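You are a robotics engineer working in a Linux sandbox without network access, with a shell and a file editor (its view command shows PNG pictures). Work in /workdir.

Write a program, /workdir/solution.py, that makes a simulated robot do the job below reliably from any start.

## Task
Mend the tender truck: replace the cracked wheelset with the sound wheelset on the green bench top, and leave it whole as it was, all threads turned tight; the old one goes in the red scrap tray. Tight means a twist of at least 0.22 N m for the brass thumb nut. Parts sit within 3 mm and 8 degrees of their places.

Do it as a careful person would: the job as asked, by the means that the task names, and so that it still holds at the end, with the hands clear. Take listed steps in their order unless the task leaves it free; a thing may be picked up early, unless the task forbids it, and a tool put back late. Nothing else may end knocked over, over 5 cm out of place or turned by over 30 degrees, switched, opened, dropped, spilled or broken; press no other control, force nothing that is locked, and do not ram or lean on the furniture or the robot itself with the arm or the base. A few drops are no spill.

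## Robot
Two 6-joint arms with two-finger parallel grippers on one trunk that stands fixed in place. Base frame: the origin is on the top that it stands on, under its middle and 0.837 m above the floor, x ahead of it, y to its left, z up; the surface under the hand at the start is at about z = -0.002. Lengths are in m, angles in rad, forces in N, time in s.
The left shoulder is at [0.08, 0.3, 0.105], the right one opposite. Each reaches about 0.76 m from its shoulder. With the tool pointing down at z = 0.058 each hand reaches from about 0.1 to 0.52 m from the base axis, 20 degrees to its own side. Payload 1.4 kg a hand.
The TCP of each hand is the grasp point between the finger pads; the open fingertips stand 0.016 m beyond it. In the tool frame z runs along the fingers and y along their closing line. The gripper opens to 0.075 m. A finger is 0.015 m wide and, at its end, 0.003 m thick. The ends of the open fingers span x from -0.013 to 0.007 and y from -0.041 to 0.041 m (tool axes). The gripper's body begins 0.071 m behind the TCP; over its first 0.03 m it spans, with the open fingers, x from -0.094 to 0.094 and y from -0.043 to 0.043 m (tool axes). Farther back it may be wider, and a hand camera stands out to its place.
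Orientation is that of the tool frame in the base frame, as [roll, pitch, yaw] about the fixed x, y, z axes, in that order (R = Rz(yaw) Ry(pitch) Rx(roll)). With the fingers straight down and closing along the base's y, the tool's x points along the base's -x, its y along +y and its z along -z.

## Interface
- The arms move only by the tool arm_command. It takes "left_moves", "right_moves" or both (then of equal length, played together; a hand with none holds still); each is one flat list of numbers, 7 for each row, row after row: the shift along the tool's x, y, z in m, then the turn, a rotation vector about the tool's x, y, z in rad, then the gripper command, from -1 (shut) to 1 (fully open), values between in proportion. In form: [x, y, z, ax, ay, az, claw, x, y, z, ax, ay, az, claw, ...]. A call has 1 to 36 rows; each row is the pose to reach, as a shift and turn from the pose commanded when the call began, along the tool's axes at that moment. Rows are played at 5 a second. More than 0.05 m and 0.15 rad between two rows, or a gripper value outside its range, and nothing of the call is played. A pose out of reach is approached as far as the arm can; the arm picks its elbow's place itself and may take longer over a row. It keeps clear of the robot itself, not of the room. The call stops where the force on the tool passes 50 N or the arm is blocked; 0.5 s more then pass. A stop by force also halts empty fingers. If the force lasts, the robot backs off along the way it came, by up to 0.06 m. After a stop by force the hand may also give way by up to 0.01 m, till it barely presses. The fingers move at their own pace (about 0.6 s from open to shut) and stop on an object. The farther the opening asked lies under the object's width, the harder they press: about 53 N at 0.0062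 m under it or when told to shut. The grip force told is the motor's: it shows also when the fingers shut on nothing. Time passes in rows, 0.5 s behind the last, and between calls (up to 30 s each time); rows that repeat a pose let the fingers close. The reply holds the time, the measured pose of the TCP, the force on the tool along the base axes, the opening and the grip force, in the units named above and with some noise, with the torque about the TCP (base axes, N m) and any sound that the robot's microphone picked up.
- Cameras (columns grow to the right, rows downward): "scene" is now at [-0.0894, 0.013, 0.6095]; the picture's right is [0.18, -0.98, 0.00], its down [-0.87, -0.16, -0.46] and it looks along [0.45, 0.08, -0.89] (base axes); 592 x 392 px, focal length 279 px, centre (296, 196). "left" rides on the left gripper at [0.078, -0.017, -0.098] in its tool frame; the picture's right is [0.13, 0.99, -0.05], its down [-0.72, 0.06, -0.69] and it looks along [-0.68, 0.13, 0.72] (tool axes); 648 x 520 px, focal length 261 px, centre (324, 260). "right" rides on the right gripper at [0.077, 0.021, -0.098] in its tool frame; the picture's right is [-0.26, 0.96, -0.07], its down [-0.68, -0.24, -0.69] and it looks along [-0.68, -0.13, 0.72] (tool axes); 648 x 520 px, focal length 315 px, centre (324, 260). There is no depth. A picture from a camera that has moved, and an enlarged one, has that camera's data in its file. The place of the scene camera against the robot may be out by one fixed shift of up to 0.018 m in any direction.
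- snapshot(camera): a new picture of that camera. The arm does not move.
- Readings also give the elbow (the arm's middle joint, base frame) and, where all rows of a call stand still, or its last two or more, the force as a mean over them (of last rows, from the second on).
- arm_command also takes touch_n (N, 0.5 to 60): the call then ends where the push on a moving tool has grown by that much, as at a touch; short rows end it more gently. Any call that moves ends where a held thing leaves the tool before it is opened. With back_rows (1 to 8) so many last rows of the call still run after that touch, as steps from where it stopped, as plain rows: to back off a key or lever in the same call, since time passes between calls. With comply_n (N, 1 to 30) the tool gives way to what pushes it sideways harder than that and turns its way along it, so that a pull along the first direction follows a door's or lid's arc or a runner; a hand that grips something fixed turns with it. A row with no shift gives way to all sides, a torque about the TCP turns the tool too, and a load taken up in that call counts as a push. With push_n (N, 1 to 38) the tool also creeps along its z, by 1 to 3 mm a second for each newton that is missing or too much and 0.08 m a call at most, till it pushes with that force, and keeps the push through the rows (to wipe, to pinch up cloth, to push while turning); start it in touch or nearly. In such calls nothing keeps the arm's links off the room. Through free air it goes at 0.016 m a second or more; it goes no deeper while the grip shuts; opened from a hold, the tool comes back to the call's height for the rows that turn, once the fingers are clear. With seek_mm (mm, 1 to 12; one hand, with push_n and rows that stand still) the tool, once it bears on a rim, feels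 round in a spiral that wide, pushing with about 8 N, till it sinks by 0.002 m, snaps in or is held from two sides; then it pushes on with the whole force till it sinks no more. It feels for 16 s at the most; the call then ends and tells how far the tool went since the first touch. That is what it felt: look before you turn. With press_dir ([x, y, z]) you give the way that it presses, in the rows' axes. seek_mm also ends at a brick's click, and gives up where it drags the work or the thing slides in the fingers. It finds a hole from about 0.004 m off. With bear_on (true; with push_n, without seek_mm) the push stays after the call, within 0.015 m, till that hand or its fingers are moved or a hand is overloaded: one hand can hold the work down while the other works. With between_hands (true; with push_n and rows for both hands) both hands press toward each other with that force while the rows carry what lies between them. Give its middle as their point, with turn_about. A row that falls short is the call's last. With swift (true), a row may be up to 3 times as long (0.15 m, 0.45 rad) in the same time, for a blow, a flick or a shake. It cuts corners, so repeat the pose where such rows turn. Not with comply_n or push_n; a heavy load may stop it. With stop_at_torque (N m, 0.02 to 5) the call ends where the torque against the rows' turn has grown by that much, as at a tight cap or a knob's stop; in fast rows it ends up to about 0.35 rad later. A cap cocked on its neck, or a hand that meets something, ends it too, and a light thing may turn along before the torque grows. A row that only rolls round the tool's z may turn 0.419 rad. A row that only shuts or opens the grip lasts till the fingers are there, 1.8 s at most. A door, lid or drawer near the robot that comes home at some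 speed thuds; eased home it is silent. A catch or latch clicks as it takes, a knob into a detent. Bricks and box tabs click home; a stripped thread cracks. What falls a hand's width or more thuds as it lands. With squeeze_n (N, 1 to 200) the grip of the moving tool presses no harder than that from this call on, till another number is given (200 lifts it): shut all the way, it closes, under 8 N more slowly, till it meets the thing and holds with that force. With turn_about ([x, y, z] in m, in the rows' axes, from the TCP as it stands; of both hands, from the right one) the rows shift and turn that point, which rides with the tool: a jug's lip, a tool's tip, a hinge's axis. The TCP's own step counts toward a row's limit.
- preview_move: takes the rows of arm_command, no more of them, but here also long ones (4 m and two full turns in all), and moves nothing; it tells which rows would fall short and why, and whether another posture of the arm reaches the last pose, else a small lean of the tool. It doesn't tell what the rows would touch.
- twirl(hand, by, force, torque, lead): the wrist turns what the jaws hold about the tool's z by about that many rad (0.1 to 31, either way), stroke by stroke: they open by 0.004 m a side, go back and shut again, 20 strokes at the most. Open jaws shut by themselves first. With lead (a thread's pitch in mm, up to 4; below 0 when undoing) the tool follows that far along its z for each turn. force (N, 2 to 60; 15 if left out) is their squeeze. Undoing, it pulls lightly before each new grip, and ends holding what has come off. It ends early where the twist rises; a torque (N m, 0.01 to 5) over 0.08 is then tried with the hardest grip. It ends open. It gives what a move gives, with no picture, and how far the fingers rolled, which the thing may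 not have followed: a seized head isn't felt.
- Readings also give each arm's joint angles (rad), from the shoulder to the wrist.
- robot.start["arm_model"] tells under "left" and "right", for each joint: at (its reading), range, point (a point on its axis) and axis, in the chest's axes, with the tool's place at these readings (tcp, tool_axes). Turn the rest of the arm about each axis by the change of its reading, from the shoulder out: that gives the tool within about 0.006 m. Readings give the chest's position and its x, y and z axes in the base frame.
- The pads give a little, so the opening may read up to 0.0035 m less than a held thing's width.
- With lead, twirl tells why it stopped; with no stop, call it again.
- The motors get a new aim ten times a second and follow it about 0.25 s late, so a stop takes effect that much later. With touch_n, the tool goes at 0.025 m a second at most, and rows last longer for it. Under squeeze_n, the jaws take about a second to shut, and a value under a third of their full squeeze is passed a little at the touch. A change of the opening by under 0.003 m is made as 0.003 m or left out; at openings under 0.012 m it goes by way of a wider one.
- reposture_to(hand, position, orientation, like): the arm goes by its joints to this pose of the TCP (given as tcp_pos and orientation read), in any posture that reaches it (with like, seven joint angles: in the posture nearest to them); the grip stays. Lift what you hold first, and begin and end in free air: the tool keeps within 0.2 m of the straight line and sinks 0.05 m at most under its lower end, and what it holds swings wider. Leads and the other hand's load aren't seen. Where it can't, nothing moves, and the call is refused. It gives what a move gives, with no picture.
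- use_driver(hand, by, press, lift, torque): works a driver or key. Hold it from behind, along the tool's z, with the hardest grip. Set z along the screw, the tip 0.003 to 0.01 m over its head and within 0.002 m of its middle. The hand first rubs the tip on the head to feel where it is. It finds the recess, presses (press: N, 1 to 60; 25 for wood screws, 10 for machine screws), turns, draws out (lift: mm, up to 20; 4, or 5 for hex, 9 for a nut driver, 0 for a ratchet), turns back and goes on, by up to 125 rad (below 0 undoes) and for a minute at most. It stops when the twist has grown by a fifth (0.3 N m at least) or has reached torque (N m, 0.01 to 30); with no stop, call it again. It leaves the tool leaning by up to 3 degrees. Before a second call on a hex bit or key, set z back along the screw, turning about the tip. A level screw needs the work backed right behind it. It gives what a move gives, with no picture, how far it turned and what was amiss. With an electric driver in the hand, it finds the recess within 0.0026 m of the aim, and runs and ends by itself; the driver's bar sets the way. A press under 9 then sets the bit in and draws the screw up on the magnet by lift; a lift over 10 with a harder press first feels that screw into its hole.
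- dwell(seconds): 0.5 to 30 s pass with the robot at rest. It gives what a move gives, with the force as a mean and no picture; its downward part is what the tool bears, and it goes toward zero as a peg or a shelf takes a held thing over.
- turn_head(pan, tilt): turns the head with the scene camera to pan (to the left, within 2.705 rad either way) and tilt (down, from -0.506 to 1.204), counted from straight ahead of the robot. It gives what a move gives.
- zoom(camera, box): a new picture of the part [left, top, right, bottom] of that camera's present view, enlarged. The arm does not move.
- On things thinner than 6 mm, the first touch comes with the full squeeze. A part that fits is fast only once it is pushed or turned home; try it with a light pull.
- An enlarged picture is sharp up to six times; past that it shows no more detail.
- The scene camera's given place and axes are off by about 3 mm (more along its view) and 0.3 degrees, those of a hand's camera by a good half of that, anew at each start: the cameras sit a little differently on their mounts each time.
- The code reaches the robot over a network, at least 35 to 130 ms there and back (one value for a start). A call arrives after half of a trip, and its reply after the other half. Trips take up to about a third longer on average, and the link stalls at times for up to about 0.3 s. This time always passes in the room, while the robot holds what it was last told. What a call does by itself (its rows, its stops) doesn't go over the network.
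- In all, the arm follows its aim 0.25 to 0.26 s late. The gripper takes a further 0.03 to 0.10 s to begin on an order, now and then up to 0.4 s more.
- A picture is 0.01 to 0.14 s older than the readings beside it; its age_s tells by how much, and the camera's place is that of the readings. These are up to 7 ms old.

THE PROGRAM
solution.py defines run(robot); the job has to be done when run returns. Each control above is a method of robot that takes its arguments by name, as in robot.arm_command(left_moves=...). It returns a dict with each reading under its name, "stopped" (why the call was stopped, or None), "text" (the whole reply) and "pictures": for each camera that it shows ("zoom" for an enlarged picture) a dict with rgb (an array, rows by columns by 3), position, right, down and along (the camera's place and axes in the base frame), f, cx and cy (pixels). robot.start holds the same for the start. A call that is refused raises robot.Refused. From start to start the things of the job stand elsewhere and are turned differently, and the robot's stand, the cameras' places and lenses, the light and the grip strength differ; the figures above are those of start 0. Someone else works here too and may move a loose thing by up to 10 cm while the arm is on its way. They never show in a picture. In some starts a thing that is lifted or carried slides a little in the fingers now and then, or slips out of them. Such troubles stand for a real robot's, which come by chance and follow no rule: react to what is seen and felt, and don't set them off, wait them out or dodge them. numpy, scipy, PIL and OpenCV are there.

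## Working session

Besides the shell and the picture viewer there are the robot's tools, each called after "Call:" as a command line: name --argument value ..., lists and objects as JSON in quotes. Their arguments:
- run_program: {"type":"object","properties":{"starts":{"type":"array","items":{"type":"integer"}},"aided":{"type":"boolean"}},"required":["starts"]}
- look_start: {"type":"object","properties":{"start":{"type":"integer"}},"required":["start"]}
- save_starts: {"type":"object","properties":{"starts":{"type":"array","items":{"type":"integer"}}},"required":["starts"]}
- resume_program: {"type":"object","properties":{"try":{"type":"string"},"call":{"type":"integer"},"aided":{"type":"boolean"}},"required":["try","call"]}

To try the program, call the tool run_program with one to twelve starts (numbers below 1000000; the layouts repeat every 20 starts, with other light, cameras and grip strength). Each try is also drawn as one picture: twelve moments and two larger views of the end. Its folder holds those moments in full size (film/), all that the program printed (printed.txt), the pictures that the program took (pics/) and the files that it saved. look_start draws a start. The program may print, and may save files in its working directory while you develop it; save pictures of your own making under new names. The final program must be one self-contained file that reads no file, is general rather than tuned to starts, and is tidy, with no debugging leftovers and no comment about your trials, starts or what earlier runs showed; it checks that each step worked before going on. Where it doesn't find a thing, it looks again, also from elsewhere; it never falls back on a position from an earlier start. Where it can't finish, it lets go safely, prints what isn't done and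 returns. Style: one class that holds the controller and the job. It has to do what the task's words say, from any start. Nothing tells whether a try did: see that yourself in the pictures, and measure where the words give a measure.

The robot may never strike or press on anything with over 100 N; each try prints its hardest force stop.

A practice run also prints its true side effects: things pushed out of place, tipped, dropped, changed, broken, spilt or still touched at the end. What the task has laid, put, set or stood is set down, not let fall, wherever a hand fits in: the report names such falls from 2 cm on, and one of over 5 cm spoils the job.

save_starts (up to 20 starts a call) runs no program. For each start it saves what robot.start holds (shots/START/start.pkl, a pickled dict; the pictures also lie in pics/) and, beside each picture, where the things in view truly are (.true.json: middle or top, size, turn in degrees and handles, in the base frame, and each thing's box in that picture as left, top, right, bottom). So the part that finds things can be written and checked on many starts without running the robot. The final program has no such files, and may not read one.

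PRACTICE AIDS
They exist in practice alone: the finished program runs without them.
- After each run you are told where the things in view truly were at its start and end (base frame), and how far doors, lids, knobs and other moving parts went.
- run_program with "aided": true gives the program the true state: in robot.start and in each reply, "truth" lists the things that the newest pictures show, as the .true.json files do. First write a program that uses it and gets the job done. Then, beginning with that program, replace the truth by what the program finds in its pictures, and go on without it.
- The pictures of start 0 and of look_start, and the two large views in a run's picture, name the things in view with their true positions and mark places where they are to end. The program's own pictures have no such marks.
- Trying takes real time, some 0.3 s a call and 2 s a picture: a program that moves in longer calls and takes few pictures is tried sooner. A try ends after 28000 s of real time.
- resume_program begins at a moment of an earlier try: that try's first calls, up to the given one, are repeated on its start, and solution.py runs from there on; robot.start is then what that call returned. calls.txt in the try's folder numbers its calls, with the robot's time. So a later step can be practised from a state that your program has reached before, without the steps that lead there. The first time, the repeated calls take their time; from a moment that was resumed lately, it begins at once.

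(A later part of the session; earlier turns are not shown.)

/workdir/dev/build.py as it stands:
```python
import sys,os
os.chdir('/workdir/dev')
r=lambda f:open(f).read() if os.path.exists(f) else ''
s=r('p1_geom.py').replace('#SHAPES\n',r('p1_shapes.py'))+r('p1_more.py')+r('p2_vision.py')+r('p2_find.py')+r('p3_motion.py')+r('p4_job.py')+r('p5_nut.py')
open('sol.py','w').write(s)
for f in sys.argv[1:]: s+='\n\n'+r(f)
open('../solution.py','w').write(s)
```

```bash
cd /workdir/dev; cat dbg.py; echo ------; cat xa.py; echo -----; cat b.sh; echo; cat sm.py
```

```text
import sys, pickle, time, traceback, builtins
OUT=open('out.txt','w',buffering=1)
def log(*a): OUT.write(' '.join(map(str,a))+'\n')
def print(*a):
    if not str(a[0]).startswith('Looking'):builtins.print(*a)
    if type(sys.exc_info()[1]) in(KeyError,IndexError):log(traceback.format_exc());raise SystemError
    if str(a[0]).startswith(('Looking','Stopped')):log('TROUBLE',*a)
def mm(v): return np.round(np.asarray(v)*1e3,1).tolist()
def dg(v): return np.round(np.asarray(v)/DEG,1).tolist()
class Spy:
    def __init__(s,r):
        s.r=r;s.start=r.start;s.Refused=r.Refused;s.n=0;s.m=None;s.tape=[('start',{},s.strip(r.start))];s.truth=r.start.get('truth');s.npic=0
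    def strip(s,r): return {**r,'pictures':{c:{k:v for k,v in p.items() if k!='rgb'} for c,p in r.get('pictures',{}).items()}}
    def __getattr__(s,name):
        def f(**k):
            s.n+=1
            try: r=getattr(s.r,name)(**k)
            except s.Refused as e: log(s.n,name,'REFUSED',e);raise
            s.tape.append((name,k,s.strip(r)))
            if r.get('truth'):s.truth=r['truth']
            if r.get('pictures'): s.npic+=1
            h=k.get('hand') or ('left' if 'left_moves' in k else 'right' if 'right_moves' in k else None)
            if h and h+'_tcp_pos' in r:
                extra=[l for l in r['text'].split('\n') if not l.startswith(('left_','right_','chest','head','time','left joints allow','right joints allow'))]
                mv=k.get(h+'_moves');o={a:(np.round(b,3).tolist()) for a,b in k.items() if 'moves' not in a and a!='hand'}
                want=''
                if mv and s.m: want='n%d aim%s'%(len(mv)//7,mm(carry(s.m.arms[h].aim,mv[-7:-4])))
                log(s.n,'%.0fs'%r['time'],name[:5],h[0],want,o or '','at',mm(r[h+'_tcp_pos']),'F',r[h+'_ft_force'],'Tz',r[h+'_ft_torque'][2],'gap',mm(r[h+'_finger_gap']),r[h+'_gripper_force'],'q',np.round(r[h+'_joint angles'][4:7:2],2).tolist(),r['stopped'] or '',extra or '')
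            return r
        return f
class Dbg(TruckMender):
    DRAW=True;quiet=False
    def hunt(s,n,v,*a):
        s.quiet=True;q,p=super().hunt(n,v,*a);s.quiet=False
        if p is not None:
            b=s.belief();s.place(n,p,None,doubt(0,0));log('   hunt@%d'%s.robot.n,v.camera,n,'%.2f'%q,mm(p[:3,3]),dg(np.arccos(p[2,2])))
            if s.DRAW:cv2.imwrite('f%03d_h.jpg'%s.robot.n,s.draw(v,[n]),[1,85])
            s.adopt(b)
        return q,p
    def fit(s,views,names):
        q=super().fit(views,names)
        if s.quiet:return q
        log('   fit@%d'%s.robot.n,'+'.join(v.camera for v in views),' '.join('%s=%.2f'%x for x in q.items()),'s=%.4f'%s.scale)
        if s.DRAW:
            for i,v in enumerate(views): cv2.imwrite('f%03d_%d%s.jpg'%(s.robot.n,i,v.camera[0]),s.draw(v,names),[1,85])
        return q
    def draw(s,v,names,z=1.2):
        o=s.outline(v,names);im=cv2.resize(v.picture['rgb'][...,::-1],None,fx=z,fy=z,interpolation=cv2.INTER_CUBIC)
        if len(o.points)>1:
            for u,n,a in zip(o.pixels,o.normals,nearest_edges(v.image,o.pixels,o.normals,1)[2]):
                t=n[::-1]*[1,-1]*1.2
                p,q=[tuple(np.round(((u+k*t+.5)*z-.5)*16).astype(int).tolist()) for k in(-1,1)]
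                cv2.line(im,p,q,(255,255,0) if a>0.4 else (255,0,255),1,cv2.LINE_AA,4)
        return im
    def tell(s,*names):
        key={'nut':'thumb nut','keeper':'keeper plate','cracked':'cracked wheelset','spare':'sound wheelset','sound':'sound wheelset','truck':'walnut tender truck'}
        for n in names:
            p=s.spot(n,(0,0,{'nut':7.5,'keeper':4.5,'truck':-14.5}.get(n,0)))[:3,3]
            c=[t for t in s.robot.truth or [] if key[n] in t['name'] and 'centre' in t]
            R=s.relative(n,'truck');line=['   ',n,'in truck',mm(R[:3,3]),dg(turn_of(R))]
            if c:
                t=min(c,key=lambda t:np.linalg.norm(t['centre']-p));line+=['| true',t['centre'],t['yaw'],t['tilt'],'err',mm(p-t['centre'])]
                if n=='truck':line+=['scale %.4f true %.4f'%(s.scale,t['size'][0]/.176),'bench',mm(s.bench_height()),[t['foot_top_z'][0] for t in s.robot.truth if 'leaflet' in t['name']][:1]]
            log(*line)
    def rel(s,n,h):
        R=s.relative(n,h);log('   ',n,'in',h,mm(R[:3,3]),dg(turn_of(R@pose(turn=(0,np.pi,0)))),'hand err',mm((s.world(h)-s.arms[h].read)[:3,3]),dg(turn_of(s.world(h)@inverse(s.arms[h].read))))
    def watch(s,h,n,w=None,pulling=False):
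        try: super().watch(h,n,w,pulling)
        finally:
            s.rel(n,h);s.tell(n)
            if pulling:log('    PULL',n,mm(s.relative(n,'truck')[2,3]),'truck',mm(s.frames['truck'].pose[2,3]-JIG_DEPTH*MM),dg(turn_of(s.frames['truck'].pose)),'true',[(t['centre'][2],t['tilt']) for t in s.robot.truth or [] if t['name'] in('walnut tender truck','brass thumb nut')])
    def plan(s,n,w):
        t=time.process_time();k=s.robot.n;p=super().plan(n,w)
        if not p:return log('PLAN none',n)
        G=s.world(p.where)@p.place
        log('PLAN',n,p.where,p.hand,'tips',mm(carry(p.grip,(0,0,FINGERTIP))),'head',dg(heading_of(p.grip,1)-np.pi/2),'tilt',dg(np.arccos(-p.grip[2,2])),'goal',mm(G[:3,3]),dg(heading_of(G)),'%.1fs'%(time.process_time()-t),s.robot.n-k);return p
    def prepare(s):
        super().prepare();s.view('scene');s.tell('truck','spare');s.save()
    def undo_nut(s):
        log('STEP undo');super().undo_nut();s.save()
    def move(s,n,w):
        log('STEP',n,w);super().move(n,w);s.save()
    def tighten_nut(s):
        log('STEP tighten');super().tighten_nut();s.tell('spare','sound','keeper');s.save()
    def regain(s,n):
        if RESUME and s.setbacks>9:raise SystemError
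        s.save();super().regain(n);log('REGAINED',s.frames[n].parent);s.tell(n)
    def save(s):
        pickle.dump({k:v for k,v in vars(s).items() if k!='robot'},open('state%d.pkl'%s.robot.n,'wb'));log('   SAVED',s.robot.n)
def upgrade(m):
    for h,a in m.arms.items():
        if not hasattr(a,'error'):a.error=pose((m.world(h)-a.read)[:3,3],turn_of(m.world(h)@inverse(a.read)))
    for k in('bare_room','tall','first_sight'):
        v=getattr(m,k,None)
        if v is not None and len(v)==280:setattr(m,k,np.concatenate([v[:40][::-1],v]))
RESUME=None
def run(robot):
    spy=Spy(robot);t=time.time()
    try:
        if RESUME:
            m=Dbg.__new__(Dbg);vars(m).update(pickle.load(open('/workdir/runs/%s/state%d.pkl'%RESUME,'rb')));m.robot=spy;spy.n=RESUME[1]
            upgrade(m)
            for n,f in m.frames.items():
                if n in SHAPES:f.shape=SHAPES[n]
        else: m=Dbg(spy)
        spy.m=m;trial(m)
    except Exception: log(traceback.format_exc());print('EXC',traceback.format_exc().split('\n')[-2])
    log('real %.0f s'%(time.time()-t));pickle.dump(spy.tape,open('tape.pkl','wb'))
------
def trial(m): m.mend()
-----
#!/bin/bash
# brief log: b.sh RUN [from-pattern] [width]
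cat /workdir/runs/$1*/out.txt | awk -v p="${2:-.}" '$0~p{f=1} f' | grep -vE " in (left|right) |SAVED" | sed 's/arm_c //; s/, / /g; s/^ *//; s/scene+//; s/ s=.*//; s/ q \[[^]]*\] */ /; s/squeeze_n/sq/; s/stop_at_torque/T/; s/ Tz [^ ]*//; s/ in truck//' | cut -c1-${3:-150}

# summary of a run: python3 sm.py 016 [start]
import sys,glob,re,numpy as np
for d in sorted(glob.glob('/workdir/runs/%s*'%sys.argv[1]),key=lambda d:int(d.split('start')[-1])):
    L=open(d+'/out.txt').read().split('\n');out=[d.split('_')[-1]];force=0;last=None;n=0;cur=None;lo={}
    for l in L:
        w=l.split()
        if w and w[0].isdigit():
            n=int(w[0]);m=re.search(r'gap ([\d.]+) ([\d.]+)',l)
            if m:
                force=float(m[2])
                if force<5:last=None
            for key,t in(('left the tool','LEFT'),('heard:','HEARD'),('out of reach','REACH'),('would meet','MEET'),('blocked','BLOCK'),('force on','FORCE'),('REFUSED','REFUSED')):
                if re.search(key,l):out.append('%s@%d'%(t,n))
        elif l.startswith('STEP'):out.append('|%s%s@%d'%(w[1][:3],'>'+w[2][:2] if len(w)>2 else '',n))
        elif l.startswith('TROUBLE') and 'injected' not in l:out.append('TROUBLE@%d(%s)'%(n,' '.join(w[4:8])))
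        elif l.startswith('DROP'):out.append('DROP')
        elif l.startswith('REGAINED'):out.append('->'+w[1])
        elif re.match(r'\w+Error|Refused',l):out.append('FAIL@%d %s'%(n,l[:70]))
        elif l.startswith('real'):out.append(l)
        elif len(w)>3 and w[1]=='in' and w[2] in('left','right') and force>5:
            v=np.array([float(x) for x in re.findall(r'-?[\d.]+',l.split('hand')[0])])
            if last is not None and np.linalg.norm((v-last)[:3])>1.5:out.append('slide@%d%s'%(n,np.round(v-last,1).tolist()))
            last=v
    print(' '.join(out).replace(', ',','))
```

```bash
cd /workdir/dev; cp ../solution.py final041.py; python3 build.py dbg.py xa.py; cat p3_motion.py
```

```text
    # ------------------------------------------------------------ moving
    # A target is a pose that the hand is truly to have; an aim is one in terms of its readings.

    def note(self, reply):
        self.reading = reply
        for hand in HANDS:
            self.follow(hand, self.read_pose(hand))
        return reply

    def aim_for(self, hand, target):
        true, read = self.world(hand), self.arms[hand].read
        return pose((target + read - true)[:3, 3], (read @ inverse(true) @ target)[:3, :3])

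    def reachable(self, hand, aim):
        """The aim, leaned as little as it takes to reach it, and the joints' angles there."""
        chain = self.arms[hand].chain
        axis = unit(np.cross(aim[:3, 3] - chain.points[0], UP))
        for lean in np.r_[0:6, 6:20:2, 20:70:4, -5:-30:-5] * DEG:
            leaned = pose(aim[:3, 3], (pose(turn=lean * axis) @ aim)[:3, :3])
            angles = joint_angles(chain, leaned)
            if angles is not None:
                return leaned, angles
        raise RuntimeError(f"the {hand} hand cannot reach its next place")

    def moves(self, hand, rows):
        """Rows of an aim and a claw value each, in the form that the robot takes."""
        steps = [(inverse(self.arms[hand].aim) @ aim, claw) for aim, claw in rows]
        return {hand + "_moves": [round(float(value), 7) for step, claw in steps
                                  for value in (*step[:3, 3], *turn_of(step), claw)]}

    def command(self, hand, rows, **options):
        """Play these rows; tell whether the hand went all the way."""
        arm = self.arms[hand]
        for first in range(0, len(rows), 36):
            batch = rows[first:first + 36]
            reply = self.note(self.robot.arm_command(**self.moves(hand, batch), **options))
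            arm.aim, arm.claw = batch[-1]
            if reply["stopped"] or "out of reach" in reply["text"]:
                arm.aim = arm.read
                if self.held(hand) and "left the tool" in reply["text"]:
                    raise LookupError(f"the {self.held(hand)[0]} has slipped out of the fingers")
                return False
        return True

    def play(self, hand, aims, stride=0.012):
        """Move through these aims in straight lines."""
        arm, rows = self.arms[hand], []
        for start, end in zip([arm.aim, *aims], aims):
            count = 1 + int(max(np.linalg.norm((end - start)[:3, 3]) / stride,
                                angle_between(start, end) / 0.12))
            rows += [(between(start, end, (k + 1) / count), arm.claw) for k in range(count)]
        return self.command(hand, rows)

    def rise(self, hand, height, stride=0.006):
        self.play(hand, [self.reachable(hand, raised(self.arms[hand].aim, height))[0]], stride)

    def glide(self, hand, target):
        self.play(hand, [self.reachable(hand, self.aim_for(hand, target))[0]])

    def settle(self, hand, target):
        """Come to rest at the target, with a fading wiggle that frees the joints of their friction."""
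        arm = self.arms[hand]
        aim, angles = self.reachable(hand, pose(arm.trim) @ self.aim_for(hand, target))
        wiggle = [forward(arm.chain, angles + 2.6 * (-0.8) ** k * DEAD_BANDS)[0] for k in range(7)]
        self.play(hand, [aim, *wiggle, aim])
        arm.trim = (0.4 * arm.trim + 0.6 * (aim - arm.read)[:3, 3]).clip(-2.5 * MM, 2.5 * MM)

    def clearances(self, hand, aims):
        """How high above what stands on the bench the hand and its load are at each aim."""
        ground, true, read = self.ground(self.bare_room > 0), self.world(hand), self.arms[hand].read
        load = [self.rim_points(name) for name in self.held(hand)]
        gripper = carry(true, [FINGERTIP * UP, *finger_points(0.06), *gripper_underside(0.06)])
        points = np.vstack([*load, gripper]) - true[:3, 3]
        paths = [points @ (aim @ inverse(read))[:3, :3].T + (aim + true - read)[:3, 3] for aim in aims]
        return np.array([(path[:, 2] - ground[grid_cells(path)]).min() for path in paths])

    def route(self, hand, target):
        """Aims that lead to the target over what is in the way: well above it, or low with a part in hand."""
        arm, laden = self.arms[hand], self.held(hand)
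        (start, first), (end, last) = (self.reachable(hand, aim)
                                       for aim in (arm.aim, self.aim_for(hand, target)))
        count = 2 + int(max(np.abs(last - first).max() / 0.1, np.linalg.norm((end - start)[:2, 3]) / 0.014))
        direct = [pose(point, forward(arm.chain, angles)[0][:3, :3]) for point, angles
                  in zip(np.linspace(start[:3, 3], end[:3, 3], count), np.linspace(first, last, count))]
        heights = np.linspace(start[2, 3], end[2, 3], count)
        margin, lowest = (0.014, heights.min()) if laden else (0.03, heights.clip(0.11))
        aims, lifts = direct, 0
        for _ in range(3 if laden else 1):
            needed = heights + lifts - self.clearances(hand, aims) + margin
            needed = np.minimum(np.maximum.accumulate(needed), np.maximum.accumulate(needed[::-1])[::-1])
            lifts = np.maximum(needed, lowest) - heights
            aims = [self.reachable(hand, raised(aim, lift))[0] for aim, lift in zip(direct, lifts)]
        return [*aims, end]

    def travel(self, hand, target):
        arm = self.arms[hand]
        if not self.play(hand, self.route(hand, target), 0.02):
            raise LookupError(f"the {hand} hand was held up on its way")
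        if differ(arm.aim, arm.read, 8, 8):
            arm.aim = arm.read  # a row that fell short has left the robot with another aim

    def clear_of_robot(self, hand, angles):
        """Whether the arm can go to these joint angles, and round about there, without meeting the robot."""
        arm = self.arms[hand]
        now = np.array(self.reading[hand + "_joint angles"])[arm.chain.used]
        aims = [forward(arm.chain, step)[0] for step in np.linspace(now, angles, 4)]
        aims += [pose(shift + rise * UP) @ aims[-1] for rise in (0, 0.015) for shift in spokes(UP, 0.008, 5)]
        rows = [(aim, 1) for aim in aims]
        return "would meet" not in self.robot.preview_move(**self.moves(hand, rows))["text"]

    def pinch(self, hand, squeeze=200):
        self.command(hand, [(self.arms[hand].aim, -1)], squeeze_n=squeeze)

    def release(self, hand):
        for name in self.held(hand):
            self.place(name, self.world(name), None, FOUND_PLAY)
        gap = self.reading[hand + "_finger_gap"] + JAW_ROOM + 0.0015
        self.command(hand, [(self.arms[hand].aim, claw_for(gap))], squeeze_n=200)

    def withdraw(self):
        """Take the hands to their resting places, high up before their shoulders."""
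        for hand, arm in self.arms.items():
            rest = grip_pose((0.27, 1.06 * arm.chain.points[0, 1], 0.165), 0, 8 * DEG)
            if np.linalg.norm((rest - self.world(hand))[:3, 3]) > 0.02:
                self.travel(hand, rest)

    def peer(self, hand, point):
        """Hold a hand's camera over a point, if the arm gets there."""
        x, y, _ = point - self.arms[hand].chain.points[0]
        vantage = grip_pose((*point[:2], self.bench_height() + 0.115), np.arctan2(y, x))
        if np.isinf(strain(self.arms[hand].chain, vantage)) or grown(self.tall, 0.05)[grid_cells(point)]:
            return False
        self.withdraw()
        self.arms[hand].claw = 1.0
        self.travel(hand, vantage)
        return True
```

```bash
cd /workdir/dev; cat p4_job.py
```

```text
    # ------------------------------------------------------------ choosing grips and places

    def width(self, name, grip):
        """How wide a part is between the fingers in this grip."""
        return HANDLING[name].widths[np.abs(grip[:3, 1]).argmax()] * self.size(name)

    def level_pose(self, name):
        """A part's pose without the turn that its round shape leaves free."""
        frame = self.world(name)
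        if name == "keeper":
            return frame
        axis = frame[:3, 2 if name == "nut" else 1]
        level = unit(np.cross(axis, UP))
        if name != "nut":
            return pose(frame[:3, 3], np.c_[level, axis, np.cross(level, axis)])
        if abs(axis[2]) < 0.95:
            return pose(frame[:3, 3], np.c_[np.cross(level, axis), level, axis])
        return pose(frame[:3, 3], (np.pi * (axis[2] < 0), 0, 0))

    def workable(self, hand, name, target, width):
        """Whether a hand can work up and down at a part, round this width, clear of other things."""
        body = carry(target, gripper_underside(width + JAW_ROOM))
        fingers = carry(target, finger_points(width + JAW_ROOM))
        cells = grid_cells(body)
        ground = np.select([self.tall[cells], self.bare_room[cells] == 0], [0.11, LOW_THINGS], 0.004)
        if min((body[:, 2] - ground).min(), fingers[:, 2].min() + 0.004) < self.bench_height():
            return False
        aim = self.aim_for(hand, target)
        for rise in (HANDLING[name].lift * self.size(name) + 0.003, -0.004):
            angles = joint_angles(self.arms[hand].chain, raised(aim, rise), 0.06)
            if angles is None:
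                return False
        if (self.covered(body, name, 6).any() or self.covered(fingers, name, 0.3).any()
                or self.tall[grid_cells(fingers)].any()):
            return False
        return self.clear_of_robot(hand, angles)

    def parking_places(self, name):
        """Free frames on the bench for a part; the cheap ones have a short, bare lane to the truck."""
        spots, turns = BENCH_GRID[::6, ::6].reshape(-1, 3), np.arange(0, 360, 30) * DEG
        spots = spots[(np.linalg.norm(spots, axis=1) > 0.12) & (np.abs(spots[:, 1]) < 0.12 + spots[:, 0])]
        truck = self.relative("truck", "bench")
        poses = np.array([pose(turn=(heading_of(truck) + turn) * UP) for turn in turns])
        spine = np.multiply(HANDLING[name].spine, self.size(name))
        spines = spots[:, None, None] + [carry(frame, spine) for frame in poses]
        lanes = truck[:3, 3] * (1, 1, 0) - spots
        room = np.array([self.bare_room[grid_cells(spines + share * lanes[:, None, None])].min(2)
                         for share in np.linspace(0, 1, 16)])
        costs = (np.linalg.norm(lanes, axis=1)[:, None] * (8 + 30 * (room < 0.03).mean(0))
                 + 80 * (0.06 - room[0]).clip(0) + 15 * (0.16 - spots[:, :1]).clip(0))
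        if name == "nut":
            frames, rivals = self.parking_places("keeper")
            lane = np.linspace(truck[:2, 3], frames[rivals.argmin(), :2, 3], 16)
            costs += 80 * (0.12 - cKDTree(lane).query(spots[:, None, :2])[0]).clip(0)
        else:
            costs += np.sin(turns) ** 2
        free = room[0] > 0.036
        return (np.array([pose(spot) for spot in spots])[:, None] @ poses)[free], costs[free]

    def places(self, name, where):
        """The frames on which a part may be put in the truck, the tray or on the bench, with costs."""
        if where == "bench":
            return self.parking_places(name)
        if where == "tray":
            turns = np.arange(0, 360, 30) * DEG
            return np.array([pose(turn=turn * UP) for turn in turns]), 2 * np.sin(turns) ** 2
        seat, turns = np.multiply(self.seats[name], self.size(name)), HANDLING[name].turns
        return np.array([pose(seat, turn * DEG * UP) for turn in turns]), np.zeros(len(turns))

    def lie(self, name, where, grip):
        """How a part is put on its place: upright, or as nearly so as this grip allows."""
        if where == "truck":
            return pose()
        lean = max(np.arccos(-grip[2, 2].clip(-1, 1)) - max(TILTS) * DEG, 0)
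        return self.resting(name, pose(turn=lean * unit(np.cross(UP, grip[:3, 2])))[:3, :3])

    def choose(self, name, where, grips):
        """The cheapest plan for these grips (cost, hand, pose on the part) that works, or None."""
        frames, costs = self.places(name, where)
        options = []
        for cost, hand, grip in grips:
            places = frames @ self.lie(name, where, grip)
            totals = cost + costs + strain(self.arms[hand].chain, self.world(where) @ places @ grip)
            cheapest = np.argsort(totals)[:1000]
            options += [(totals[k], hand, grip, places[k]) for k in cheapest if totals[k] < np.inf]
        for _, hand, grip, place in sorted(options, key=itemgetter(0))[:4000]:
            if self.workable(hand, name, self.world(where) @ place @ grip, self.width(name, grip)):
                return SimpleNamespace(name=name, where=where, place=place, hand=hand, grip=grip)
        return None

    def possible_grips(self, name, rise=0.0):
        """The cost, the hand and its pose on the part for each grip that can be taken now."""
        source, grips = self.level_pose(name), []
        if self.frames[name].parent in HANDS:
            return [(0, self.frames[name].parent, inverse(self.frames[name].pose))]
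        for hand, hold, tilt in product(HANDS, HANDLING[name].holds, np.multiply(TILTS, DEG)):
            hold = pose(hold[:3, 3] * self.size(name), hold[:3, :3])
            grip = hold @ grip_pose((rise + 5 * MM * abs(np.sin(tilt))) * UP, 0, tilt)
            cost = (strain(self.arms[hand].chain, source @ grip) + 4 * np.arccos(-grip[2, 2].clip(-1, 1))
                    + 60 * abs(hold[0, 3]) + self.random.random() * max(self.setbacks - 1, 0))
            if ((source @ hold)[2, 2] > 0.5 and cost < np.inf
                    and self.workable(hand, name, source @ grip, self.width(name, grip))):
                grips.append((cost, hand, grip))
        return sorted(grips, key=itemgetter(0))

    def plan(self, name, where):
        """Choose a hand, a grip and a place; on the bench, if no grip serves all the way."""
        grips = self.possible_grips(name)
        upright = [(cost, hand, grip) for cost, hand, grip in grips if grip[2, 2] < -0.75]
        return self.choose(name, where, upright) or self.choose(name, "bench", grips)

    # ------------------------------------------------------------ handling parts

    def look(self, hand, where, pulling=False):
        """Fit the truck or a loose part, and what the hand holds, to new pictures of two cameras."""
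        on_jig = (np.abs(self.relative(where, "jig")[:2, 3]) < (0.125, 0.06)).all()
        roots = {hand, where, "jig"} if on_jig else {hand, where}
        names = [name for name in self.frames if name in SHAPES and roots & set(self.lineage(name))]
        views = [self.view("scene", self.spot(where)[:3, 3] - 0.01 * UP, 0.27), self.view(hand)]
        for name in names:
            self.unsettle(name, 8 if pulling and name == "truck" else 1)
        before = self.belief()
        shares = self.fit(views, names)
        doubtful = [[name] for name in names if name in HANDLING and shares[name] < 0.62]
        for group, order in product([names, *doubtful], (views, views[::-1])):
            if all(shares[name] > 0.62 for name in group if name in HANDLING):
                continue
            best = self.belief()
            if group is names:
                self.adopt(before)
                self.loosen(hand, doubt(3, 0.9))
            else:
                self.unsettle(group[0], 4)
            anew = {**shares, **self.fit(order, group)}
            if sum(anew.values()) > sum(shares.values()):
                shares = anew
            else:
                self.adopt(best)
        if max(shares.values()) < 0.5:
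            self.adopt(before)
        self.anchor(hand, "jig" if on_jig else where)
        return shares

    def anchor(self, hand, seen):
        """Note a hand's error at the fixed jig; one far from that means that a loose part has moved."""
        arm, seeming = self.arms[hand], self.world(hand)
        if seen == "jig":
            arm.error = pose((seeming - arm.read)[:3, 3], turn_of(seeming @ inverse(arm.read)))
        usual = pose((arm.read + arm.error)[:3, 3], turn_of(arm.error @ arm.read))
        if differ(seeming, usual, 16, 7):
            for name in {hand, seen} - set(self.held(hand)):
                self.place(name, usual @ inverse(seeming) @ self.world(name), None, FOUND_PLAY)

    def watch(self, hand, name, where=None, pulling=False):
        """Look, and make sure that a part still is where it is taken to be."""
        frame = self.frames[name]
        if frame.parent == hand and not self.grips(hand, name, inverse(frame.pose)):
            raise LookupError(f"the {name} is not between the fingers")
        where = where or ("truck" if frame.parent == "truck" else name)
        shares = self.look(hand, where, pulling)
        if shares[name] < 0.5 or shares[where] < 0.4:
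            raise LookupError(f"the {name} is not where it was")

    def grips(self, hand, name, grip):
        return -0.006 < self.reading[hand + "_finger_gap"] - self.width(name, grip) < 0.003

    def approach(self, hand, name, grip):
        """Bring the open fingers round a part, looking on the way."""
        planned = self.level_pose(name) @ grip
        self.arms[hand].claw = claw_for(self.width(name, grip) + JAW_ROOM)
        for go, distance in ((self.travel, 0.04), (self.glide, 0.02)):
            go(hand, backed(self.level_pose(name) @ grip, distance))
            self.watch(hand, name)
            if differ(self.level_pose(name) @ grip, planned, 12, 12):
                raise LookupError(f"the {name} lies otherwise than it seemed")
        self.centre(hand, name, grip)

    def centre(self, hand, name, grip):
        for tolerance in (1.6, 1.6, 3, 4):
            self.settle(hand, self.level_pose(name) @ grip)
            self.watch(hand, name)
            if np.linalg.norm((self.level_pose(name) @ grip - self.world(hand))[:3, 3]) < tolerance * MM:
                return
        raise LookupError(f"the fingers do not get round the {name}")

    def lift_off(self, hand, name, height):
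        """Lift a part off the truck from this height on it; go back down if it holds."""
        start = self.arms[hand].aim
        for rise in (0.009, HANDLING[name].lift * self.size(name) + 0.008):
            self.play(hand, [self.reachable(hand, raised(start, rise))[0]], 0.003)
            self.watch(hand, name, "truck", pulling=True)
            if self.relative(name, "truck")[2, 3] < height + 0.7 * (rise - 0.006):
                self.play(hand, [start], 0.002)
                self.release(hand)
                raise LookupError(f"the {name} does not come off the truck")

    def pick(self, plan):
        """Take hold of the part and lift it out of its place."""
        name, hand = plan.name, plan.hand
        self.approach(hand, name, plan.grip)
        self.pinch(hand)
        if not self.grips(hand, name, plan.grip):
            raise LookupError(f"the fingers missed the {name}")
        source = self.frames[name]
        self.place(name, inverse(plan.grip), hand, HELD_PLAY)
        if source.parent == "truck":
            self.lift_off(hand, name, source.pose[2, 3])
        else:
            self.rise(hand, HANDLING[name].lift * self.size(name) + 0.003, 0.003)
            self.watch(hand, name)

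    def hand_for(self, plan):
        """The hand's pose that brings the part to its place, as it now sits in the fingers."""
        return self.world(plan.where) @ plan.place @ inverse(self.frames[plan.name].pose)

    def over_tray(self, hand):
        """Whether the tray still lies all round the middle that it had."""
        ring = carry(self.world("tray"), spokes(UP, 0.42, 48) * (*self.tray_size, 0))
        green = np.hstack([colour_masks(view.image).green[self.pixels_of(view, ring)]
                           for view in (self.view("scene"), self.view(hand))])
        return green.sum() <= 0.1 * len(green)

    def touch_down(self, hand):
        """Lower the hand until what it holds is borne by something; tell whether it is."""
        arm = self.arms[hand]
        while self.world(hand)[2, 3] > self.bench_height():
            height = arm.read[2, 3]
            self.rise(hand, -0.003)
            if height - arm.read[2, 3] < 1.2 * MM and (arm.read - arm.aim)[2, 3] > 4 * MM:
                return self.play(hand, [arm.read])
        return False

    def set_down(self, plan):
        self.travel(plan.hand, raised(self.hand_for(plan), 0.035 if plan.where == "tray" else 0.014))
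        self.look(plan.hand, plan.name)
        if plan.where == "tray" and not self.over_tray(plan.hand):
            raise LookupError("the tray is not where it was")
        self.glide(plan.hand, raised(self.hand_for(plan), 0.004))
        if not self.touch_down(plan.hand):
            raise LookupError(f"the {plan.name} met nothing to stand on")

    def insert(self, plan):
        """Feel the part into its seat on the truck, looking after every step."""
        name, hand, arm = plan.name, plan.hand, self.arms[plan.hand]
        hover = HANDLING[name].lift * self.size(name)
        heights = np.arange(HANDLING[name].clear + 10, HANDLING[name].lift, -10) * self.size(name)
        for go, height in zip((self.travel, self.glide, self.glide), heights):
            go(hand, raised(self.hand_for(plan), height))
            self.watch(hand, name, "truck")
        for attempt in range(12):
            stray = np.r_[self.random.normal(0, 0.2 * MM * min(attempt // 2, 4), 2), hover]
            for _ in range(3):
                self.settle(hand, pose(stray) @ self.hand_for(plan))
                self.watch(hand, name, "truck")
                miss = (self.world("truck") @ plan.place - self.world(name))[:3, 3] + stray
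                if np.linalg.norm(miss[:2]) < 0.6 * MM:
                    break
            height, sunk = hover, np.inf
            while sunk > 4 * MM:
                self.rise(hand, (arm.read - arm.aim)[2, 3] - min(height + 0.004, 0.01), 0.002)
                self.watch(hand, name, "truck")
                sunk = height - (self.world(name) - self.world("truck") @ plan.place)[2, 3]
                height -= sunk
                if height < 1.2 * MM:
                    self.play(hand, [arm.read])
                    return
            hover = height + 0.003
        raise LookupError(f"the {name} does not go into its seat")

    def let_go(self, plan):
        self.release(plan.hand)
        if plan.where == "truck":
            self.seat(plan.name)
        elif plan.where == "bench":
            self.place(plan.name, plan.place, "bench", HANDLING[plan.name].play)
        else:
            self.seats.pop(plan.name, None)
        self.play(plan.hand, [self.reachable(plan.hand, backed(self.arms[plan.hand].aim, 0.025))[0]], 0.006)
        if plan.where == "bench" and plan.place[2, 2] < 0.99:
            raise LookupError(f"the {plan.name} was stood on a corner to turn it over")
        self.watch(plan.hand, plan.name)

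    def draw_clear(self, name):
        """Press the fingertips on a part that no grip gets round, and draw it toward free room."""
        points = self.rim_points(name)
        top = np.r_[points[:, :2].mean(0), points[:, 2].max()]
        shift = max(spokes(UP, 0.035, 16), key=lambda way: sum(
            self.bare_room[grid_cells(points + share * way)].clip(0, 0.015).sum() for share in (0.4, 0.7, 1)))
        options = []
        for hand, heading, tilt in product(HANDS, range(0, 360, 20), (0, 16, -16)):
            target = grip_pose(top, heading * DEG, tilt * DEG)
            options.append((strain(self.arms[hand].chain, target) + abs(tilt) / 8, hand, target))
        for cost, hand, target in sorted(options, key=itemgetter(0)):
            ends = target, pose(shift) @ target
            if cost < np.inf and all(self.workable(hand, name, end, 0) for end in ends):
                break
        else:
            return
        arm = self.arms[hand]
        arm.claw = claw_for(JAW_ROOM)
        self.travel(hand, raised(target, 0.03))
        self.watch(hand, name)
        self.glide(hand, raised(target, 0.004))
        if self.touch_down(hand):
            pressing = raised(arm.aim, -0.014)
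            self.play(hand, [pressing, pose(shift) @ pressing], 0.0025)
            self.play(hand, [arm.read])
            self.place(name, pose(shift) @ self.world(name), None, FOUND_PLAY)
        self.rise(hand, 0.03)

    def put_aside(self):
        """Set down on the bench what a hand still holds, and open the fingers."""
        for hand, arm in self.arms.items():
            if self.held(hand) and self.reading[hand + "_finger_gap"] > 0.003:
                self.move(self.held(hand)[0], "bench")
            elif arm.claw == -1:
                self.release(hand)

    def shows(self, name):
        """Whether the head's camera sees a part where it is taken to be."""
        before = self.belief()
        self.unsettle(name, 2 if self.frames[name].parent == "truck" else 0.5)
        share = self.fit([self.view("scene", self.world(name)[:3, 3], 0.27)], [name])[name]
        self.adopt(before)
        return share > {"nut": 0.68, "keeper": 0.82}.get(name, 0.6)

    def orient_keeper(self, last):
        """Of the keeper's four poses that look alike, take the upright one that is nearest to its last."""
        half = KEEPER_THICKNESS / 2
        alike = [backed(self.spot("keeper", half * UP, turn), half * self.size("keeper"))
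                 for turn in np.pi * np.eye(4, 3)]
        nearest = min(alike, key=lambda frame: (frame[2, 2] < 0, angle_between(frame, last)))
        self.place("keeper", nearest, None, FOUND_PLAY)

    def regain(self, name):
        """Find a part again, with the hands empty and out of the way."""
        self.put_aside()
        self.withdraw()
        before, last = self.belief(), self.world(name)
        if name in self.seats:
            self.seat(name)
            if self.shows(name):
                return
            self.adopt(before)
        if self.setbacks % 3 and self.shows(name):
            return
        self.survey()
        if not self.find(name, last[:3, 3], self.newcomers(name, last[:3, 3]), (0, 90, 180, ANYHOW)):
            raise RuntimeError(f"the {name} is nowhere to be seen")
        if name == "keeper":
            self.orient_keeper(last)

    def lies_flat(self, name):
        """Whether a part lies flat on a bare stretch of the bench."""
        points = self.rim_points(name)
        low = points[:, 2].max() < self.bench_height() + 0.02
        return low and self.bare_at_first()[grid_cells(points)].all()

    def move(self, name, where):
        """Bring a part to the bench, the tray or its seat, by way of the bench if need be."""
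        reached = self.frames[name].parent or ("bench" if self.lies_flat(name) else None)
        for _ in range(4):
            if reached == where:
                return
            if reached not in HANDS:
                self.withdraw()
                self.survey()
            plan = self.plan(name, where)
            if not plan:
                if reached in (None, "bench"):
                    self.draw_clear(name)
                raise LookupError(f"no hand could move the {name} from where it was")
            if reached not in HANDS:
                self.pick(plan)
            (self.insert if plan.where == "truck" else self.set_down)(plan)
            self.let_go(plan)
            reached = plan.where
        raise RuntimeError(f"the {name} cannot be brought to the {where}")
```

Call:
run_program --starts '[1000,1004,1008,1011]' --aided true

```text
start 1000: the program ran to its end; ended at 788 s after 832 calls; force stops 0; side effects: none; picture: runs/042_start1000/film.png
truly, at the start (base frame, m): sound wheelset middle [0.315, 0.077, 0.052], turned -94.0 degrees; sound wheelset middle [0.167, -0.179, 0.029], turned -68.0 degrees; maple keeper plate middle [0.311, 0.019, 0.063], turned -94.0 degrees; brass thumb nut middle [0.311, 0.019, 0.075], turned -94.0 degrees; cracked wheelset middle [0.307, -0.039, 0.052], turned -94.0 degrees; red scrap tray top [0.318, 0.274, 0.002], turned -96.0 degrees; round smokebox front middle [0.36, -0.318, 0.024], turned -81.0 degrees; red scrap tray middle [0.318, 0.274, 0.012], turned -96.0 degrees; tender truck leaflet middle [0.534, 0.057, 0.16], turned -91.0 degrees; notched wheelset holder middle [0.167, -0.179, 0.016], turned -68.0 degrees; walnut tender truck middle [0.311, 0.019, 0.042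], turned -94.0 degrees; brass bell middle [0.102, -0.492, 0.028], turned -85.0 degrees; tall oak dome middle [0.107, -0.549, 0.033], turned -85.0 degrees; banded locomotive boiler middle [0.327, -0.677, 0.061], turned -115.0 degrees; long dowel-hole holder middle [0.11, -0.575, 0.008], turned -85.0 degrees; locomotive boiler leaflet middle [0.57, -0.686, 0.16], turned -94.0 degrees
truly, at the end (base frame, m): sound wheelset middle [0.316, 0.076, 0.052], turned -94.0 degrees; sound wheelset middle [0.307, -0.039, 0.052], turned -94.0 degrees; maple keeper plate middle [0.311, 0.019, 0.063], turned -94.0 degrees; brass thumb nut middle [0.311, 0.019, 0.075], turned -156.0 degrees; cracked wheelset middle [0.319, 0.275, 0.029], turned 55.0 degrees; red scrap tray top [0.318, 0.274, 0.002], turned -96.0 degrees; round smokebox front middle [0.36, -0.318, 0.024], turned -81.0 degrees; red scrap tray middle [0.318, 0.274, 0.012], turned -96.0 degrees; notched wheelset holder middle [0.167, -0.179, 0.016], turned -68.0 degrees; tall oak dome middle [0.107, -0.549, 0.033], turned -85.0 degrees; walnut tender truck middle [0.311, 0.019, 0.042], turned -94.0 degrees; long dowel-hole holder middle [0.11, -0.575, 0.008], turned -85.0 degrees; red headlamp middle [0.112, -0.607, 0.027], turned 6.0 degrees; tender truck leaflet middle [0.534, 0.057, 0.16], turned -91.0 degrees; banded locomotive boiler middle [0.327, -0.677, 0.061], turned -115.0 degrees
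The truck is mended, and the cracked wheelset lies in the scrap tray.

start 1004: the program ran to its end; ended at 757 s after 813 calls; force stops 0; side effects: none; picture: runs/042_start1004/film.png
truly, at the start (base frame, m): sound wheelset middle [0.253, 0.028, 0.047], turned -89.0 degrees; sound wheelset middle [0.219, -0.216, 0.025], turned 72.0 degrees; maple keeper plate middle [0.254, -0.026, 0.056], turned -89.0 degrees; brass thumb nut middle [0.254, -0.026, 0.068], turned -89.0 degrees; cracked wheelset middle [0.255, -0.079, 0.047], turned -89.0 degrees; red scrap tray top [0.234, 0.202, 0.0], turned -79.0 degrees; round smokebox front middle [0.296, -0.343, 0.018], turned -64.0 degrees; notched wheelset holder middle [0.219, -0.216, 0.013], turned -108.0 degrees; red scrap tray middle [0.234, 0.202, 0.008], turned -79.0 degrees; long dowel-hole holder middle [0.187, -0.488, 0.005], turned -70.0 degrees; tender truck leaflet middle [0.464, -0.092, 0.12], turned -90.0 degrees; walnut tender truck middle [0.254, -0.026, 0.038], turned -89.0 degrees; banded locomotive boiler middle [0.331, -0.614, 0.049], turned -96.0 degrees; locomotive boiler leaflet middle [0.542, -0.632, 0.12], turned -89.0 degrees
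truly, at the end (base frame, m): sound wheelset middle [0.252, 0.028, 0.047], turned -89.0 degrees; sound wheelset middle [0.256, -0.078, 0.047], turned 91.0 degrees; maple keeper plate middle [0.255, -0.025, 0.056], turned -89.0 degrees; brass thumb nut middle [0.255, -0.025, 0.068], turned -56.0 degrees; cracked wheelset middle [0.236, 0.2, 0.025], turned -79.0 degrees; red scrap tray top [0.234, 0.202, 0.0], turned -79.0 degrees; round smokebox front middle [0.296, -0.343, 0.018], turned -64.0 degrees; notched wheelset holder middle [0.219, -0.216, 0.013], turned -108.0 degrees; brass bell middle [0.161, -0.417, 0.022], turned -70.0 degrees; red scrap tray middle [0.234, 0.202, 0.008], turned -79.0 degrees; tall oak dome middle [0.179, -0.467, 0.026], turned -70.0 degrees; long dowel-hole holder middle [0.187, -0.488, 0.005], turned -70.0 degrees; red headlamp middle [0.197, -0.516, 0.021], turned 20.0 degrees; tender truck leaflet middle [0.464, -0.092, 0.12], turned -90.0 degrees; banded locomotive boiler middle [0.331, -0.614, 0.049], turned -96.0 degrees; walnut tender truck middle [0.255, -0.025, 0.038], turned -89.0 degrees
The truck is mended, and the cracked wheelset lies in the scrap tray.

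start 1008: the program ran to its end; ended at 807 s after 873 calls; force stops 0; side effects: none; picture: runs/042_start1008/film.png
truly, at the start (base frame, m): sound wheelset middle [0.29, 0.134, 0.049], turned -84.0 degrees; sound wheelset middle [0.163, -0.105, 0.027], turned 85.0 degrees; maple keeper plate middle [0.295, 0.081, 0.058], turned -84.0 degrees; brass thumb nut middle [0.295, 0.081, 0.07], turned -84.0 degrees; cracked wheelset middle [0.301, 0.028, 0.049], turned -84.0 degrees; red scrap tray top [0.279, 0.277, 0.002], turned -87.0 degrees; round smokebox front middle [0.439, -0.269, 0.021], turned -134.0 degrees; brass bell middle [0.326, -0.338, 0.023], turned -110.0 degrees; tender truck leaflet middle [0.489, 0.224, 0.116], turned -79.0 degrees; tall oak dome middle [0.309, -0.385, 0.027], turned -110.0 degrees; long dowel-hole holder middle [0.301, -0.405, 0.007], turned -110.0 degrees; red scrap tray middle [0.279, 0.277, 0.01], turned -87.0 degrees; red headlamp middle [0.291, -0.432, 0.023], turned -20.0 degrees; banded locomotive boiler middle [0.406, -0.509, 0.05], turned -97.0 degrees; walnut tender truck middle [0.295, 0.081, 0.04], turned -84.0 degrees; locomotive boiler leaflet middle [0.626, -0.481, 0.116], turned -84.0 degrees
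truly, at the end (base frame, m): sound wheelset middle [0.29, 0.134, 0.049], turned -84.0 degrees; sound wheelset middle [0.301, 0.028, 0.049], turned 96.0 degrees; maple keeper plate middle [0.295, 0.081, 0.058], turned -84.0 degrees; brass thumb nut middle [0.295, 0.081, 0.07], turned -103.0 degrees; cracked wheelset middle [0.276, 0.29, 0.027], turned -56.0 degrees; red scrap tray top [0.279, 0.277, 0.002], turned -87.0 degrees; brass bell middle [0.326, -0.338, 0.023], turned -110.0 degrees; tall oak dome middle [0.309, -0.385, 0.027], turned -110.0 degrees; red scrap tray middle [0.279, 0.277, 0.01], turned -87.0 degrees; red headlamp middle [0.291, -0.432, 0.023], turned -20.0 degrees; long dowel-hole holder middle [0.301, -0.405, 0.007], turned -110.0 degrees; round smokebox front middle [0.439, -0.269, 0.021], turned -134.0 degrees; tender truck leaflet middle [0.489, 0.224, 0.116], turned -79.0 degrees; banded locomotive boiler middle [0.406, -0.509, 0.05], turned -97.0 degrees; notched wheelset holder middle [0.163, -0.105, 0.015], turned -95.0 degrees; walnut tender truck middle [0.295, 0.081, 0.04], turned -84.0 degrees
The truck is mended, and the cracked wheelset lies in the scrap tray.

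start 1011: the program ran to its end; ended at 738 s after 805 calls; force stops 0; side effects: none; picture: runs/042_start1011/film.png
truly, at the start (base frame, m): sound wheelset middle [0.27, 0.025, 0.045], turned -84.0 degrees; sound wheelset middle [0.298, -0.22, 0.023], turned -122.0 degrees; maple keeper plate middle [0.275, -0.028, 0.054], turned -84.0 degrees; brass thumb nut middle [0.275, -0.028, 0.066], turned -84.0 degrees; cracked wheelset middle [0.28, -0.081, 0.045], turned -84.0 degrees; red scrap tray top [0.256, 0.199, -0.002], turned -93.0 degrees; round smokebox front middle [0.365, -0.351, 0.018], turned -43.0 degrees; notched wheelset holder middle [0.297, -0.22, 0.011], turned -122.0 degrees; red scrap tray middle [0.256, 0.199, 0.006], turned -93.0 degrees; brass bell middle [0.206, -0.495, 0.022], turned -100.0 degrees; tender truck leaflet middle [0.511, -0.02, 0.123], turned -91.0 degrees; walnut tender truck middle [0.275, -0.028, 0.035], turned -84.0 degrees; tall oak dome middle [0.197, -0.548, 0.026], turned -100.0 degrees; banded locomotive boiler middle [0.362, -0.647, 0.052], turned -84.0 degrees; long dowel-hole holder middle [0.193, -0.572, 0.003], turned -100.0 degrees; locomotive boiler leaflet middle [0.575, -0.614, 0.123], turned -70.0 degrees
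truly, at the end (base frame, m): sound wheelset middle [0.27, 0.025, 0.045], turned -84.0 degrees; sound wheelset middle [0.28, -0.082, 0.045], turned -84.0 degrees; maple keeper plate middle [0.275, -0.028, 0.054], turned -84.0 degrees; brass thumb nut middle [0.275, -0.028, 0.066], turned -4.0 degrees; cracked wheelset middle [0.257, 0.21, 0.023], turned -93.0 degrees; red scrap tray top [0.256, 0.199, -0.002], turned -93.0 degrees; round smokebox front middle [0.365, -0.351, 0.018], turned -43.0 degrees; notched wheelset holder middle [0.298, -0.22, 0.011], turned -122.0 degrees; red scrap tray middle [0.256, 0.199, 0.006], turned -93.0 degrees; brass bell middle [0.206, -0.495, 0.022], turned -100.0 degrees; tall oak dome middle [0.197, -0.548, 0.026], turned -100.0 degrees; long dowel-hole holder middle [0.193, -0.572, 0.003], turned -100.0 degrees; walnut tender truck middle [0.275, -0.028, 0.035], turned -84.0 degrees; banded locomotive boiler middle [0.362, -0.647, 0.052], turned -84.0 degrees; tender truck leaflet middle [0.511, -0.02, 0.123], turned -91.0 degrees; locomotive boiler leaflet middle [0.575, -0.614, 0.123], turned -70.0 degrees
The truck is mended, and the cracked wheelset lies in the scrap tray.
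```

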